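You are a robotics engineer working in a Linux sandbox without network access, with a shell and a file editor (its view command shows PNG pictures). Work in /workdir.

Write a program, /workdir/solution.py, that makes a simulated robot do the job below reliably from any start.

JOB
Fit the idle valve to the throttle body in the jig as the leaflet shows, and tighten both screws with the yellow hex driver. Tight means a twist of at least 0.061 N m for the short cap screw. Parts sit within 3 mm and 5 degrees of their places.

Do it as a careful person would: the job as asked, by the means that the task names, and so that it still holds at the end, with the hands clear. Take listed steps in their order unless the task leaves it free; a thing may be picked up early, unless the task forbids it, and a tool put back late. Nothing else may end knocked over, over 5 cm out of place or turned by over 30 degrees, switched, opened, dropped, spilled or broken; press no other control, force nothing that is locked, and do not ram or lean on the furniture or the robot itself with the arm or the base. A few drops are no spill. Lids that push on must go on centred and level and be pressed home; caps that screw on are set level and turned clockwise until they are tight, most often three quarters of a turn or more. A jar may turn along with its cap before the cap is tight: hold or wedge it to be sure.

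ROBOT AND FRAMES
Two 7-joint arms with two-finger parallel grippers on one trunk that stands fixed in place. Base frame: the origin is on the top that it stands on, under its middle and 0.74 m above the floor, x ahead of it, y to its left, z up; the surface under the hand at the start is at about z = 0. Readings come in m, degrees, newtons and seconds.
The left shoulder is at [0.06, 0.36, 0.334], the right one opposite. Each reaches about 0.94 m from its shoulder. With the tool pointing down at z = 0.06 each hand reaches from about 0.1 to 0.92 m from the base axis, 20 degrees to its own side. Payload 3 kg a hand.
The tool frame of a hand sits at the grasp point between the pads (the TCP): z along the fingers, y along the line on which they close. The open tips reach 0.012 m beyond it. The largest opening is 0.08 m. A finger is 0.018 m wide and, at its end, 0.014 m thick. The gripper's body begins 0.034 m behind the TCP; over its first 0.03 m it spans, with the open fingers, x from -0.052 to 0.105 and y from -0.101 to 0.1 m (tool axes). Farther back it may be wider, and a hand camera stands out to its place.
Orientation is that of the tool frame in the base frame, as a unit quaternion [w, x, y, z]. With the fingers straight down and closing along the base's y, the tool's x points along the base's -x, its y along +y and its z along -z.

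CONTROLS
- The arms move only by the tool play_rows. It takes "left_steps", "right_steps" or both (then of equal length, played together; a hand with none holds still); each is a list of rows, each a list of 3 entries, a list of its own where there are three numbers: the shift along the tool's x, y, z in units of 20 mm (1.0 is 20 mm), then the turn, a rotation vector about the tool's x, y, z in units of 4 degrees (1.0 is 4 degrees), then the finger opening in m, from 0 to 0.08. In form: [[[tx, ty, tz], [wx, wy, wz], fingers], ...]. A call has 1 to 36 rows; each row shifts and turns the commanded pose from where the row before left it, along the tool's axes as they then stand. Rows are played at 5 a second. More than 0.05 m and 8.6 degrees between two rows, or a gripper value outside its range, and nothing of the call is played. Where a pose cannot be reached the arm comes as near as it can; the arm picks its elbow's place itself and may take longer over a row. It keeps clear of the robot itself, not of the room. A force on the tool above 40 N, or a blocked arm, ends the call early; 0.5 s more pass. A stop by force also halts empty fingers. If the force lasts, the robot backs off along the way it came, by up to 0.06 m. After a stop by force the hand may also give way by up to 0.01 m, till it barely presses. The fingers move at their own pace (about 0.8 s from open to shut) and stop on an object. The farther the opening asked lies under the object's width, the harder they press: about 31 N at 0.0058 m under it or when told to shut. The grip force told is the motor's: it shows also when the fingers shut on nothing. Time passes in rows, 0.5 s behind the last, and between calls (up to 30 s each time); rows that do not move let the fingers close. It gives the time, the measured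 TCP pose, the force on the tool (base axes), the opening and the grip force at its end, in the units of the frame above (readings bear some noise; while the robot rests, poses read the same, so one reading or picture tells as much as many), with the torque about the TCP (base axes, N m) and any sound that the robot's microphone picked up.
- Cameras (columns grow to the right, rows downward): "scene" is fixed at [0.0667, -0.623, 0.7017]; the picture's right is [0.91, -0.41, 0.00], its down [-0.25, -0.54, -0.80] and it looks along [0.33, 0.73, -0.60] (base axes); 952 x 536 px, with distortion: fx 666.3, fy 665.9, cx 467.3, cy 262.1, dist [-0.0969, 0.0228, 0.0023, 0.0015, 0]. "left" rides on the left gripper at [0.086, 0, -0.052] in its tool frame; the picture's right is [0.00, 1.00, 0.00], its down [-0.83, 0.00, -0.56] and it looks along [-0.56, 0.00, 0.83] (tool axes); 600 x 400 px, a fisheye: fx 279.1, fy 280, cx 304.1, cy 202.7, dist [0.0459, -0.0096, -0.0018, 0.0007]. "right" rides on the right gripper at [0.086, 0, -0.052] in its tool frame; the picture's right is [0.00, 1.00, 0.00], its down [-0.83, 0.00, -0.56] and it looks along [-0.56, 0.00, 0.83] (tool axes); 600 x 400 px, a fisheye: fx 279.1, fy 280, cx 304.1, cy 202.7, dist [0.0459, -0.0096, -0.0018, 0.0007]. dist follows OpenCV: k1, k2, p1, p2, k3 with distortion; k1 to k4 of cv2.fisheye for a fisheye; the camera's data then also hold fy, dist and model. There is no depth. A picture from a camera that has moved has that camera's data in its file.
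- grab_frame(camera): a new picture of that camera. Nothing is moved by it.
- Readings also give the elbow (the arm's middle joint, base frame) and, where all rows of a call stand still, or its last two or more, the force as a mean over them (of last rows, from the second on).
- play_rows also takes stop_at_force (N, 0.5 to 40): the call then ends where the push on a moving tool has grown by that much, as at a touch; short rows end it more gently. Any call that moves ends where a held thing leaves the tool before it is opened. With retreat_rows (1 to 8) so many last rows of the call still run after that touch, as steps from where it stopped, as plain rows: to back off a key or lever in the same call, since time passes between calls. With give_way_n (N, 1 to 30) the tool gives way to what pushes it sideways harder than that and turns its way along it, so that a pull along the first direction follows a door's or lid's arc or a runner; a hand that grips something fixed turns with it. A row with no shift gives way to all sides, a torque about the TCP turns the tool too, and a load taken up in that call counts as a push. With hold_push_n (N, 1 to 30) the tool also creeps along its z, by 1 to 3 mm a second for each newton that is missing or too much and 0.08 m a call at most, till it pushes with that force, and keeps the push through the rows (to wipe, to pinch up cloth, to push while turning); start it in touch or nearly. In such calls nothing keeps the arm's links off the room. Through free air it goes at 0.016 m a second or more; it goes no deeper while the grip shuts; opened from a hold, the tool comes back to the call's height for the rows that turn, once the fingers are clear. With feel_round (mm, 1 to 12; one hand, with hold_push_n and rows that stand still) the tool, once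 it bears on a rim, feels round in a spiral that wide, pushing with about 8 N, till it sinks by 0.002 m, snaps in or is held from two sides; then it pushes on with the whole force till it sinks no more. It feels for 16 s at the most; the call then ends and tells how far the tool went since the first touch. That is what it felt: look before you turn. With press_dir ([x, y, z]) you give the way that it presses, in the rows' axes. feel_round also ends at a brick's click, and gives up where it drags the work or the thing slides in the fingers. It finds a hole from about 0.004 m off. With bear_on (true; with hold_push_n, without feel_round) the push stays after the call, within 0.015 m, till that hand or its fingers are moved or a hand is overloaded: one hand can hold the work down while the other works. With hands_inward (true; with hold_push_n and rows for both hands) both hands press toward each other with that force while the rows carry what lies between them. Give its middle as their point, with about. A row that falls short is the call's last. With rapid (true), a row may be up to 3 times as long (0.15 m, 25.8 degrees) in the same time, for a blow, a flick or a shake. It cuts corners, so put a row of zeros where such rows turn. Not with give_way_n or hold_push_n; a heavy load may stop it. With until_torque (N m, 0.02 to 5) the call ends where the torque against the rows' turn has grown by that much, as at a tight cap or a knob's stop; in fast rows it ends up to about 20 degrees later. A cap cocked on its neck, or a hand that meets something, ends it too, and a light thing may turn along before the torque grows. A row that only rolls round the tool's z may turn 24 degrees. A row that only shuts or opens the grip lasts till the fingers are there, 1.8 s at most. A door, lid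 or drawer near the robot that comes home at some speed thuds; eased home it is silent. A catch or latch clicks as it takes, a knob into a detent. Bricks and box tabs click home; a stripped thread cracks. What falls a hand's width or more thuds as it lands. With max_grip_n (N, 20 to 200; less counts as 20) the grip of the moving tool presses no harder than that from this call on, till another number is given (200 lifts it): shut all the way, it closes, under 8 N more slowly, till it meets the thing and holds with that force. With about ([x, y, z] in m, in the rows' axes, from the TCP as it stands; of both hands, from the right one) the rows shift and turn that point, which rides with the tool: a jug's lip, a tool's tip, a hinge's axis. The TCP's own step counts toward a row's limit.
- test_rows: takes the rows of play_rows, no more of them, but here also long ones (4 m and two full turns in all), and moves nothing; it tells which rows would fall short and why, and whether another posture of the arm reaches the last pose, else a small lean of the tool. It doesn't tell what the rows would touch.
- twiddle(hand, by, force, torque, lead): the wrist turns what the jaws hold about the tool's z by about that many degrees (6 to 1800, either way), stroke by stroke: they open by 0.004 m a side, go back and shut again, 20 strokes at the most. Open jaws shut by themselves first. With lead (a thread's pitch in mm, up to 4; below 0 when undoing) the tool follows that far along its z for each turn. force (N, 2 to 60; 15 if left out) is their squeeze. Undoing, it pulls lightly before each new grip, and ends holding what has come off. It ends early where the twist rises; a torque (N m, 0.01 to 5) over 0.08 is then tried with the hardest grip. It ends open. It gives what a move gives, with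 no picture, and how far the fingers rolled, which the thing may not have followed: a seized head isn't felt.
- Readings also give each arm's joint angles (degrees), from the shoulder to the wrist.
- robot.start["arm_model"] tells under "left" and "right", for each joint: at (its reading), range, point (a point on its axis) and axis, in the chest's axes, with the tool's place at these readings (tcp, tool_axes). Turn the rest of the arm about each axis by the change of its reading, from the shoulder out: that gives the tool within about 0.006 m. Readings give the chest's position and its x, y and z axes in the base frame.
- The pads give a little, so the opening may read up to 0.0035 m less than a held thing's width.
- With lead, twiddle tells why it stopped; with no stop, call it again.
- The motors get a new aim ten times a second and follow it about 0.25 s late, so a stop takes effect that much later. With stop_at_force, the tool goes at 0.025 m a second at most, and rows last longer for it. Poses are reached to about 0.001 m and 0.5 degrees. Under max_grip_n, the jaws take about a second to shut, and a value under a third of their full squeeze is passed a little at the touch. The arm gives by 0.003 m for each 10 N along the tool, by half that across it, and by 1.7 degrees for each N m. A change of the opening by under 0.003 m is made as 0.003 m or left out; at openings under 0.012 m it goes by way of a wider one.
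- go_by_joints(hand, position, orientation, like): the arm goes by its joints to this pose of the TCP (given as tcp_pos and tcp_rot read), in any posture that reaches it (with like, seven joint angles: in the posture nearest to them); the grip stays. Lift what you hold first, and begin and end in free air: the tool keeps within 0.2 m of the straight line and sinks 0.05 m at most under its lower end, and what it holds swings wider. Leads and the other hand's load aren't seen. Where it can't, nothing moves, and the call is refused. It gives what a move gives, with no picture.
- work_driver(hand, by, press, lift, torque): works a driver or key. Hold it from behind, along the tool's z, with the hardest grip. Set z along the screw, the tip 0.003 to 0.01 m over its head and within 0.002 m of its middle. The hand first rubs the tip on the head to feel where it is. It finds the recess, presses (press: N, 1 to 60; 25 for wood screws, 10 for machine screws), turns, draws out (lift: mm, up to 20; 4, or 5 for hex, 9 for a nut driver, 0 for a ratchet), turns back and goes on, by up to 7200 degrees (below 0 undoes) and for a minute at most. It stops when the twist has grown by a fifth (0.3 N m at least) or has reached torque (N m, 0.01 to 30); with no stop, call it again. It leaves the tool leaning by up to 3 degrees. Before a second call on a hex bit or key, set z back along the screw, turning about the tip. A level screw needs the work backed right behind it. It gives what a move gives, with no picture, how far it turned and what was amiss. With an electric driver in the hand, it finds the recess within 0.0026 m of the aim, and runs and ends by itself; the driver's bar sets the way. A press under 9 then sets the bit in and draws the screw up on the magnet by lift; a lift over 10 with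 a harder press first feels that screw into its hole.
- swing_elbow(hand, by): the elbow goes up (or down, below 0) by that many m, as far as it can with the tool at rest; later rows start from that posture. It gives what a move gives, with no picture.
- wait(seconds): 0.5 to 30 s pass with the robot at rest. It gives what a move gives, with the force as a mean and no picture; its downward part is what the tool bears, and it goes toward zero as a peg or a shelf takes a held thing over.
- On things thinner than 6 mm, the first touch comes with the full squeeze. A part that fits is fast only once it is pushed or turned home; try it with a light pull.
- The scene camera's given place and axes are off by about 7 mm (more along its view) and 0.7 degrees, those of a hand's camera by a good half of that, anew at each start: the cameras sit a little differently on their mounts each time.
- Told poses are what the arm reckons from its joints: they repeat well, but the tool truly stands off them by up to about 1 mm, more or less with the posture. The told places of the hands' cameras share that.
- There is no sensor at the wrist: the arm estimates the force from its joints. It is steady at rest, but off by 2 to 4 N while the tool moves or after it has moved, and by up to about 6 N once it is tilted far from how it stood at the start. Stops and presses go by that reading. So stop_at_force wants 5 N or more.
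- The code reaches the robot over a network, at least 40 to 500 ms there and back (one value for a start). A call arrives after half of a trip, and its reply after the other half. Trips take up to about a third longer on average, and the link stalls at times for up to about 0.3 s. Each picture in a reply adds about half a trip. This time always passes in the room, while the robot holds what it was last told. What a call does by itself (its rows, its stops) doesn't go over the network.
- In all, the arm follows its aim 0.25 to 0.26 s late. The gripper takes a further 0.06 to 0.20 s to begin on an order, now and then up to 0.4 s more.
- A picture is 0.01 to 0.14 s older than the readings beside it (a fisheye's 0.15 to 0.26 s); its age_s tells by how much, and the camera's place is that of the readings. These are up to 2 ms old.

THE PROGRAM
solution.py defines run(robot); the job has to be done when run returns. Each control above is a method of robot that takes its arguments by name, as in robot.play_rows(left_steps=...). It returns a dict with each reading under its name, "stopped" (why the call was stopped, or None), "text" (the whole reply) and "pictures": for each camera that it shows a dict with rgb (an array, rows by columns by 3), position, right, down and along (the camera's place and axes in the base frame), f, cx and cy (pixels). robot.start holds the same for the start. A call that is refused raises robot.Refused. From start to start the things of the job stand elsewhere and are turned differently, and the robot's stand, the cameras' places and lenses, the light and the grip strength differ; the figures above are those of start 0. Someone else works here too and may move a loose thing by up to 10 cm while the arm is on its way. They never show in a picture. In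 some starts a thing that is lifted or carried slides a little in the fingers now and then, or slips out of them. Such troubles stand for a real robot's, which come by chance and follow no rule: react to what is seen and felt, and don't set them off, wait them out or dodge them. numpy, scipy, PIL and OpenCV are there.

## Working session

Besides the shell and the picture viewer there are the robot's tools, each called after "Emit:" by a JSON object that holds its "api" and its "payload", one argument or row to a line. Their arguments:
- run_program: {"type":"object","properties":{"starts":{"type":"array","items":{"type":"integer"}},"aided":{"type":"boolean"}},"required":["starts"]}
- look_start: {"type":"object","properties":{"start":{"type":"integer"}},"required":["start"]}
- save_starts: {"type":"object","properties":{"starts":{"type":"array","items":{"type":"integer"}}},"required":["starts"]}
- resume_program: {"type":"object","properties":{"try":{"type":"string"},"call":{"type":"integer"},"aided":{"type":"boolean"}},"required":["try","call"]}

Start 0 reads:
t: 0.0
left_tcp_pos: [0.5206, 0.1386, 0.3661]
left_tcp_rot: [0.0, 0.0, 1.0, 0.0]
left_contact_force: [0.0, 0.0, 0.0]
left_wrist_torque: [0.0, 0.0, 0.0]
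left_finger_gap: 0.0799
left_grip_force: 0.1
left_joint angles: [20.4, -7.7, 5.0, 122.3, 0.7, 65.4, 25.1]
left_elbow: [0.094, 0.3402, 0.6581]
right_tcp_pos: [0.4933, -0.2256, 0.3823]
right_tcp_rot: [0.0, 0.0, 1.0, 0.0]
right_contact_force: [0.0, 0.0, 0.0]
right_wrist_torque: [0.0, 0.0, 0.0]
right_finger_gap: 0.0799
right_grip_force: 0.2
right_joint angles: [7.8, -18.5, 8.5, 130.8, 2.9, 67.6, 14.8]
right_elbow: [0.0349, -0.351, 0.6601]
chest position: [0.0001, 0.0001, 0.334]
chest axes: [[1.0, 0.0, 0.0], [0.0, 1.0, 0.0], [0.0, 0.0, 1.0]]
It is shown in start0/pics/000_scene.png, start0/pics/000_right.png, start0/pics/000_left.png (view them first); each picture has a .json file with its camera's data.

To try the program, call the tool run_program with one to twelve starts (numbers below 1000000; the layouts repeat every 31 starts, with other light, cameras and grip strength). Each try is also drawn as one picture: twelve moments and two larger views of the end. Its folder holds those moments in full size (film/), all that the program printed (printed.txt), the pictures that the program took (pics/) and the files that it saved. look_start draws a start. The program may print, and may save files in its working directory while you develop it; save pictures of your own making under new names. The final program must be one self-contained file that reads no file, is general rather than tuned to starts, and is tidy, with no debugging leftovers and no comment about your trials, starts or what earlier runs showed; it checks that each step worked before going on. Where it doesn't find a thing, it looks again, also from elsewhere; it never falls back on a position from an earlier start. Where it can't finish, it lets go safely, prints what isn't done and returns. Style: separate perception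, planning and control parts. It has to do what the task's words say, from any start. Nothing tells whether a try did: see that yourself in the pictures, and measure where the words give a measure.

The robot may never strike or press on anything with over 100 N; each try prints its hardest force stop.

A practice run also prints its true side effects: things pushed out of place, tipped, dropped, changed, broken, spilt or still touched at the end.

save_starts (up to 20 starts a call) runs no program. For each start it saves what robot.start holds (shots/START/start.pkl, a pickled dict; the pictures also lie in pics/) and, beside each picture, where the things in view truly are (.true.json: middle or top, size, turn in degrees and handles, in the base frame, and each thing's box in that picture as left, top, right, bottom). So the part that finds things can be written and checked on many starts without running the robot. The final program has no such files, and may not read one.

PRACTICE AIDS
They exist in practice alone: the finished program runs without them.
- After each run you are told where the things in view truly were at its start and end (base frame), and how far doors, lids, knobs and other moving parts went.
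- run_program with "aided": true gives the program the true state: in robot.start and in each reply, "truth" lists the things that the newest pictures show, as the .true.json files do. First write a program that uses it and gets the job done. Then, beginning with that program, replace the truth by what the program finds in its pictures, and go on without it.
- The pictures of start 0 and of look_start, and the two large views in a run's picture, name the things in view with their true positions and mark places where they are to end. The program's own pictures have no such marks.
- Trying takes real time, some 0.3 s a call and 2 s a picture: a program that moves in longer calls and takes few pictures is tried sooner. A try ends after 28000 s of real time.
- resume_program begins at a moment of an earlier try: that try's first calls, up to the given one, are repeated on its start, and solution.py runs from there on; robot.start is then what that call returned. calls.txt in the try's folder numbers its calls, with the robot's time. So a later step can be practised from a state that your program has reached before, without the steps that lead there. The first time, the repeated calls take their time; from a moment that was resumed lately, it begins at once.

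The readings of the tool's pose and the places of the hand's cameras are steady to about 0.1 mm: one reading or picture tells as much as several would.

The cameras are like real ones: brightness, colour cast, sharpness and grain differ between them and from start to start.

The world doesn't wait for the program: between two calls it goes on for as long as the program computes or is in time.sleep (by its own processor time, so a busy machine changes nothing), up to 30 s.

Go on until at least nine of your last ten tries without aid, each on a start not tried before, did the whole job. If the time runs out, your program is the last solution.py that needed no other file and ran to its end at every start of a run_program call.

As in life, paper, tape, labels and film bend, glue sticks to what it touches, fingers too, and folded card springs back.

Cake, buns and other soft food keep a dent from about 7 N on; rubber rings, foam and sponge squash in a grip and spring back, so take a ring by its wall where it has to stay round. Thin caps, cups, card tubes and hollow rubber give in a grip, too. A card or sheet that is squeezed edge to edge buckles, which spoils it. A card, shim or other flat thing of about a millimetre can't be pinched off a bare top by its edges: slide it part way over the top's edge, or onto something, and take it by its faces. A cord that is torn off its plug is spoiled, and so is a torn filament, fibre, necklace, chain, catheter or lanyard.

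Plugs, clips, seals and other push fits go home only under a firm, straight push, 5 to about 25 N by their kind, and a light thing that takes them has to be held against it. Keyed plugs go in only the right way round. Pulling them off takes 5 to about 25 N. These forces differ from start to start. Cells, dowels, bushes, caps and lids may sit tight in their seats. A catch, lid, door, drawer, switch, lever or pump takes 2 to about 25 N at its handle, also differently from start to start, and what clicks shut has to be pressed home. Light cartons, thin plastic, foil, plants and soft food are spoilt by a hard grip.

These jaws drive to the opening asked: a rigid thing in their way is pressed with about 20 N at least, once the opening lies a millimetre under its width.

```bash
cd /workdir; ls -laR . | head -50; for f in start0/pics/*.json; do echo $f; cat $f; echo; done; nproc; free -g; python3 -c "import cv2, numpy, scipy, PIL; print(cv2.__version__, numpy.__version__, scipy.__version__, PIL.__version__)"
```

```text
.:
total 16
drwxr-xr-x  4 agent agent 4096 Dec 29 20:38 .
drwxr-xr-x 22 root  root  4096 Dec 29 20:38 ..
drwxr-xr-x  2 agent agent 4096 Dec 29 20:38 pics
drwxr-xr-x  3 agent agent 4096 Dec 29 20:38 start0

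./pics:
total 8
drwxr-xr-x 2 agent agent 4096 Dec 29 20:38 .
drwxr-xr-x 4 agent agent 4096 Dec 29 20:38 ..

./start0:
total 12
drwxr-xr-x 3 agent agent 4096 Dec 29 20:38 .
drwxr-xr-x 4 agent agent 4096 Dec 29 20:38 ..
drwxr-xr-x 2 agent agent 4096 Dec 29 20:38 pics

./start0/pics:
total 1524
drwxr-xr-x 2 agent agent   4096 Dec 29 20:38 .
drwxr-xr-x 3 agent agent   4096 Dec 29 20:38 ..
-rw-r--r-- 1 agent agent    270 Jan  1  1970 000_left.json
-rw-r--r-- 1 agent agent 393213 Jan  1  1970 000_left.png
-rw-r--r-- 1 agent agent    273 Jan  1  1970 000_right.json
-rw-r--r-- 1 agent agent 332889 Jan  1  1970 000_right.png
-rw-r--r-- 1 agent agent    275 Jan  1  1970 000_scene.json
-rw-r--r-- 1 agent agent 808857 Jan  1  1970 000_scene.png
start0/pics/000_left.json
{"position": [0.4344, 0.139, 0.4196], "right": [-0.0002, 1.0, -0.0001], "down": [0.8266, 0.0003, 0.5627], "along": [0.5627, -0.0, -0.8266], "f": 279.1, "cx": 304.1, "cy": 202.7, "fy": 280.0, "dist": [0.0459, -0.0096, -0.0018, 0.0007], "model": "fisheye", "age_s": 0.228}
start0/pics/000_right.json
{"position": [0.4069, -0.226, 0.434], "right": [-0.0002, 1.0, -0.0003], "down": [0.8265, 0.0004, 0.5628], "along": [0.5628, -0.0001, -0.8265], "f": 279.1, "cx": 304.1, "cy": 202.7, "fy": 280.0, "dist": [0.0459, -0.0096, -0.0018, 0.0007], "model": "fisheye", "age_s": 0.241}
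start0/pics/000_scene.json
{"position": [0.0667, -0.623, 0.7017], "right": [0.9112, -0.4119, 0.0], "down": [-0.2453, -0.5427, -0.8033], "along": [0.3309, 0.732, -0.5956], "f": 666.3, "cx": 467.3, "cy": 262.1, "fy": 665.9, "dist": [-0.0969, 0.0228, 0.0023, 0.0015, 0], "model": "radial", "age_s": 0.103}
2
               total        used        free      shared  buff/cache   available
Mem:               3           0           3           0           0           3
Swap:              0           0           0
4.12.0 2.3.5 1.16.1 12.3.0
```

View /workdir/start0/pics/000_scene.png

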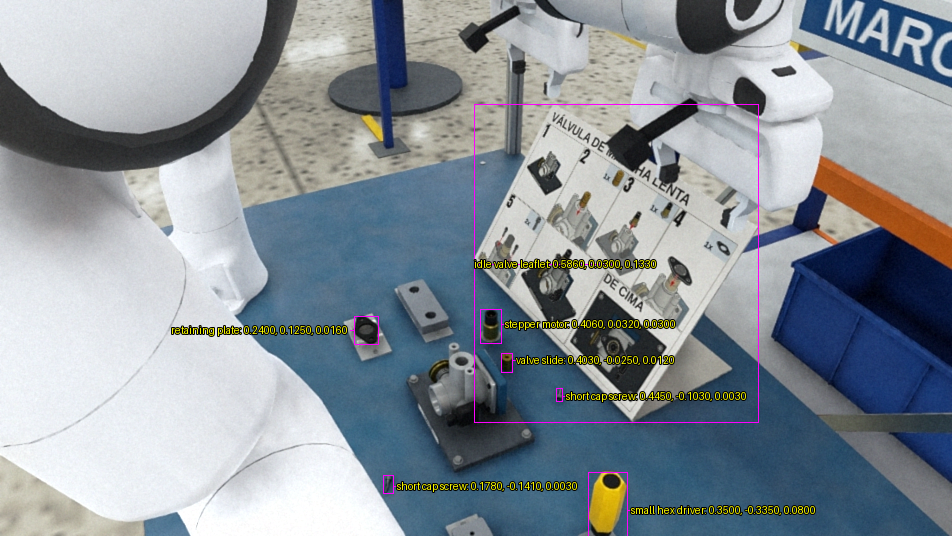

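View /workdir/start0/pics/000_right.png

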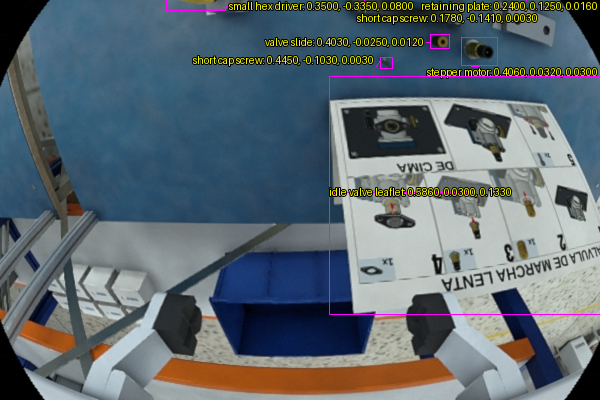

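View /workdir/start0/pics/000_left.png

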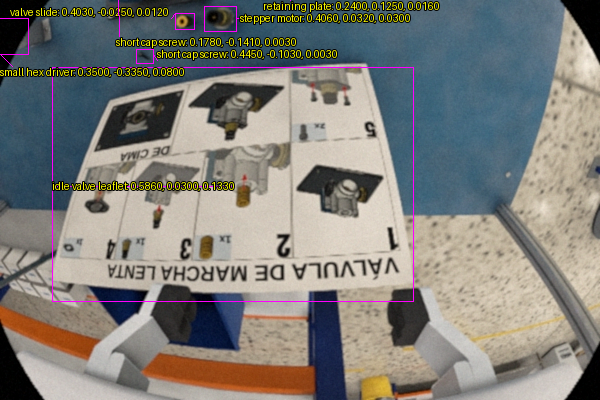

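Emit:
{"api": "save_starts", "payload": {
  "starts": [0,1,2,3,4,5,6,7,8,9,10,11,12,13,14,15]
}}

```text
shots/0: start.pkl, pics/000_scene.true.json, pics/000_right.true.json, pics/000_left.true.json
shots/1: start.pkl, pics/000_scene.true.json, pics/000_right.true.json, pics/000_left.true.json
shots/2: start.pkl, pics/000_scene.true.json, pics/000_right.true.json, pics/000_left.true.json
shots/3: start.pkl, pics/000_scene.true.json, pics/000_right.true.json, pics/000_left.true.json
shots/4: start.pkl, pics/000_scene.true.json, pics/000_right.true.json, pics/000_left.true.json
shots/5: start.pkl, pics/000_scene.true.json, pics/000_right.true.json, pics/000_left.true.json
shots/6: start.pkl, pics/000_scene.true.json, pics/000_right.true.json, pics/000_left.true.json
shots/7: start.pkl, pics/000_scene.true.json, pics/000_right.true.json, pics/000_left.true.json
shots/8: start.pkl, pics/000_scene.true.json, pics/000_right.true.json, pics/000_left.true.json
shots/9: start.pkl, pics/000_scene.true.json, pics/000_right.true.json, pics/000_left.true.json
shots/10: start.pkl, pics/000_scene.true.json, pics/000_right.true.json, pics/000_left.true.json
shots/11: start.pkl, pics/000_scene.true.json, pics/000_right.true.json, pics/000_left.true.json
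shots/12: start.pkl, pics/000_scene.true.json, pics/000_right.true.json, pics/000_left.true.json
shots/13: start.pkl, pics/000_scene.true.json, pics/000_right.true.json, pics/000_left.true.json
shots/14: start.pkl, pics/000_scene.true.json, pics/000_right.true.json, pics/000_left.true.json
shots/15: start.pkl, pics/000_scene.true.json, pics/000_right.true.json, pics/000_left.true.json
```

Emit:
{"api": "look_start", "payload": {
  "start": 1
}}

```text
t: 0.0
left_tcp_pos: [0.6067, 0.2786, 0.3909]
left_tcp_rot: [0.0, -0.001, 1.0, 0.0]
left_contact_force: [0.0, 0.0, 0.0]
left_wrist_torque: [0.0, 0.0, 0.0]
left_finger_gap: 0.0801
left_grip_force: 0.1
left_joint angles: [4.4, -1.3, 4.0, 111.3, 0.1, 69.9, 8.5]
left_elbow: [0.1351, 0.348, 0.6518]
right_tcp_pos: [0.4674, -0.2518, 0.3021]
right_tcp_rot: [0.0, 0.0, 1.0, 0.0]
right_contact_force: [0.0, 0.0, 0.0]
right_wrist_torque: [0.0, 0.0, 0.0]
right_finger_gap: 0.0801
right_grip_force: 0.0
right_joint angles: [3.7, -20.2, 10.8, 144.4, 4.5, 55.5, 11.3]
right_elbow: [0.0261, -0.3471, 0.659]
chest position: [0.0001, 0.0001, 0.3339]
chest axes: [[1.0, 0.0, 0.0], [0.0, 1.0, 0.0], [0.0, 0.0, 1.0]]
head pan, tilt: [1.7, 67.8]
pictures: runs/002_start1/pics/000_scene.png, runs/002_start1/pics/000_right.png, runs/002_start1/pics/000_left.png
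```

```bash
cd /workdir; ls -R shots/0; cat shots/0/pics/000_scene.true.json; echo; python3 -c "
import pickle
d=pickle.load(open('shots/0/start.pkl','rb'))
for k,v in d.items():
    if k=='pictures':
        for c,p in v.items(): print(c,{a:(b.shape if hasattr(b,'shape') else b) for a,b in p.items()})
    else: print(k,v)
"
```

```text
shots/0:
pics
start.pkl

shots/0/pics:
000_left.json
000_left.png
000_left.true.json
000_right.json
000_right.png
000_right.true.json
000_scene.json
000_scene.png
000_scene.true.json
{"time_s": 0.0, "things": [{"name": "valve slide", "centre": [0.403, -0.025, 0.012], "size": [0.016, 0.016, 0.024], "yaw": -92.0, "tilt": 0, "foot_top_z": [0.0, 0.024], "box": [501, 353, 512, 372]}, {"name": "stepper motor", "centre": [0.406, 0.032, 0.03], "size": [0.031, 0.031, 0.06], "yaw": 155.0, "tilt": 0, "foot_top_z": [0.0, 0.06], "box": [480, 309, 501, 343]}, {"name": "retaining plate", "centre": [0.24, 0.125, 0.016], "size": [0.066, 0.037, 0.004], "yaw": -90.0, "tilt": 0, "foot_top_z": [0.014, 0.018], "box": [354, 316, 378, 344]}, {"name": "short cap screw", "centre": [0.445, -0.103, 0.003], "size": [0.008, 0.008, 0.021], "yaw": -16.0, "tilt": 84, "foot_top_z": [-0.003, 0.01], "box": [556, 388, 562, 401]}, {"name": "short cap screw", "centre": [0.178, -0.141, 0.003], "size": [0.008, 0.008, 0.021], "yaw": -56.0, "tilt": 84, "foot_top_z": [-0.003, 0.01], "box": [383, 475, 393, 493]}, {"name": "idle valve leaflet", "centre": [0.586, 0.03, 0.133], "size": [0.42, 0.193, 0.265], "yaw": -85.0, "tilt": 0, "foot_top_z": [0.0, 0.265], "box": [474, 104, 758, 422]}, {"name": "small hex driver", "centre": [0.35, -0.335, 0.08], "size": [0.031, 0.027, 0.152], "yaw": -90.0, "tilt": 0, "foot_top_z": [0.004, 0.156], "box": [588, 472, 627, 543]}]}
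stopped None
text t: 0.0
left_tcp_pos: [0.5206, 0.1386, 0.3661]
left_tcp_rot: [0.0, 0.0, 1.0, 0.0]
left_contact_force: [0.0, 0.0, 0.0]
left_wrist_torque: [0.0, 0.0, 0.0]
left_finger_gap: 0.0799
left_grip_force: 0.1
left_joint angles: [20.4, -7.7, 5.0, 122.3, 0.7, 65.4, 25.1]
left_elbow: [0.094, 0.3402, 0.6581]
right_tcp_pos: [0.4933, -0.2256, 0.3823]
right_tcp_rot: [0.0, 0.0, 1.0, 0.0]
right_contact_force: [0.0, 0.0, 0.0]
right_wrist_torque: [0.0, 0.0, 0.0]
right_finger_gap: 0.0799
right_grip_force: 0.2
right_joint angles: [7.8, -18.5, 8.5, 130.8, 2.9, 67.6, 14.8]
right_elbow: [0.0349, -0.351, 0.6601]
chest position: [0.0001, 0.0001, 0.334]
chest axes: [[1.0, 0.0, 0.0], [0.0, 1.0, 0.0], [0.0, 0.0, 1.0]]
t 0.0
left_tcp_pos [0.5206, 0.1386, 0.3661]
left_tcp_rot [0.0, 0.0, 1.0, 0.0]
left_contact_force [0.0, 0.0, 0.0]
left_wrist_torque [0.0, 0.0, 0.0]
left_finger_gap 0.0799
left_grip_force 0.1
left_joint angles [20.4, -7.7, 5.0, 122.3, 0.7, 65.4, 25.1]
left_elbow [0.094, 0.3402, 0.6581]
right_tcp_pos [0.4933, -0.2256, 0.3823]
right_tcp_rot [0.0, 0.0, 1.0, 0.0]
right_contact_force [0.0, 0.0, 0.0]
right_wrist_torque [0.0, 0.0, 0.0]
right_finger_gap 0.0799
right_grip_force 0.2
right_joint angles [7.8, -18.5, 8.5, 130.8, 2.9, 67.6, 14.8]
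right_elbow [0.0349, -0.351, 0.6601]
chest position [0.0001, 0.0001, 0.334]
chest axes [[1.0, 0.0, 0.0], [0.0, 1.0, 0.0], [0.0, 0.0, 1.0]]
scene {'position': (3,), 'right': (3,), 'down': (3,), 'along': (3,), 'f': 666.3, 'cx': 467.3, 'cy': 262.1, 'fy': 665.9, 'dist': (5,), 'model': 'radial', 'age_s': 0.103, 'rgb': (536, 952, 3)}
right {'position': (3,), 'right': (3,), 'down': (3,), 'along': (3,), 'f': 279.1, 'cx': 304.1, 'cy': 202.7, 'fy': 280.0, 'dist': (4,), 'model': 'fisheye', 'age_s': 0.241, 'rgb': (400, 600, 3)}
left {'position': (3,), 'right': (3,), 'down': (3,), 'along': (3,), 'f': 279.1, 'cx': 304.1, 'cy': 202.7, 'fy': 280.0, 'dist': (4,), 'model': 'fisheye', 'age_s': 0.228, 'rgb': (400, 600, 3)}
arm_model {'left': {'at': [20.44, -7.69, 5.02, 122.27, 0.73, 65.41, 25.09], 'range': [[-164.0, 164.0], [-99.0, 99.0], [-164.0, 164.0], [6.0, 174.0], [-164.0, 164.0], [-33.0, 179.0], [-209.0, 119.0]], 'point': [[0.06, 0.36, 0.0], [0.06, 0.36, 0.0], [0.0204, 0.3748, 0.3132], [0.0942, 0.3396, 0.3242], [0.441, 0.1759, 0.2393], [0.441, 0.1759, 0.2393], [0.5206, 0.1386, 0.1322]], 'axis': [[0.0, 0.0, -1.0], [0.3492, 0.937, 0.0], [0.1254, -0.0467, -0.991], [0.4291, 0.9032, 0.0117], [-0.8233, 0.3857, 0.4165], [0.4243, 0.9055, 0.0001], [0.0002, -0.0003, 1.0]], 'slides': [False, False, False, False, False, False, False], 'tcp': [0.5206, 0.1386, 0.0322], 'tool_axes': [[-1.0, 0.0002, 0.0002], [0.0002, 1.0, 0.0003], [-0.0002, 0.0003, -1.0]]}, 'right': {'at': [7.83, -18.53, 8.52, 130.77, 2.93, 67.59, 14.82], 'range': [[-164.0, 164.0], [-99.0, 99.0], [-164.0, 164.0], [6.0, 174.0], [-164.0, 164.0], [-33.0, 179.0], [-209.0, 119.0]], 'point': [[0.06, -0.36, 0.0], [0.06, -0.36, 0.0], [-0.0395, -0.3737, 0.2996], [0.0355, -0.351, 0.3256], [0.408, -0.2482, 0.2554], [0.408, -0.2482, 0.2554], [0.4931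, -0.2257, 0.1484]], 'axis': [[0.0, 0.0, 1.0], [-0.1363, 0.9907, 0.0], [-0.3149, -0.0433, 0.9481], [-0.274, 0.9606, -0.0471], [0.8938, 0.2363, -0.3811], [-0.2555, 0.9668, 0.0001], [0.0001, 0.0002, -1.0]], 'slides': [False, False, False, False, False, False, False], 'tcp': [0.4931, -0.2257, 0.0484], 'tool_axes': [[-1.0, 0.0003, -0.0001], [0.0003, 1.0, 0.0002], [0.0001, 0.0002, -1.0]]}}
```

View /workdir/runs/002_start1/pics/000_scene.png

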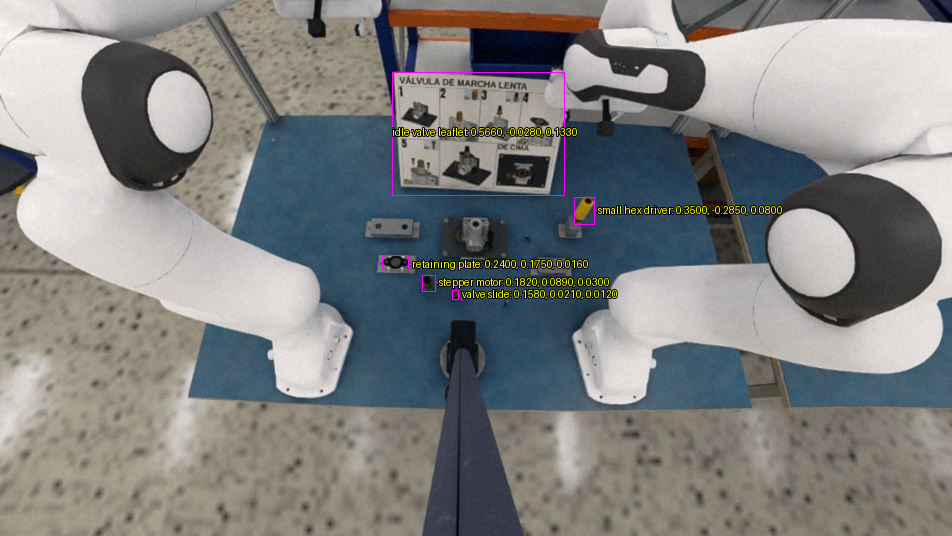

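Emit:
{"api": "save_starts", "payload": {
  "starts": [16,17,18,19,20,21,22,23,24,25,26,27,28,29,30]
}}

```text
shots/16: start.pkl, pics/000_scene.true.json, pics/000_right.true.json, pics/000_left.true.json
shots/17: start.pkl, pics/000_scene.true.json, pics/000_right.true.json, pics/000_left.true.json
shots/18: start.pkl, pics/000_scene.true.json, pics/000_right.true.json, pics/000_left.true.json
shots/19: start.pkl, pics/000_scene.true.json, pics/000_right.true.json, pics/000_left.true.json
shots/20: start.pkl, pics/000_scene.true.json, pics/000_right.true.json, pics/000_left.true.json
shots/21: start.pkl, pics/000_scene.true.json, pics/000_right.true.json, pics/000_left.true.json
shots/22: start.pkl, pics/000_scene.true.json, pics/000_right.true.json, pics/000_left.true.json
shots/23: start.pkl, pics/000_scene.true.json, pics/000_right.true.json, pics/000_left.true.json
shots/24: start.pkl, pics/000_scene.true.json, pics/000_right.true.json, pics/000_left.true.json
shots/25: start.pkl, pics/000_scene.true.json, pics/000_right.true.json, pics/000_left.true.json
shots/26: start.pkl, pics/000_scene.true.json, pics/000_right.true.json, pics/000_left.true.json
shots/27: start.pkl, pics/000_scene.true.json, pics/000_right.true.json, pics/000_left.true.json
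shots/28: start.pkl, pics/000_scene.true.json, pics/000_right.true.json, pics/000_left.true.json
shots/29: start.pkl, pics/000_scene.true.json, pics/000_right.true.json, pics/000_left.true.json
shots/30: start.pkl, pics/000_scene.true.json, pics/000_right.true.json, pics/000_left.true.json
```

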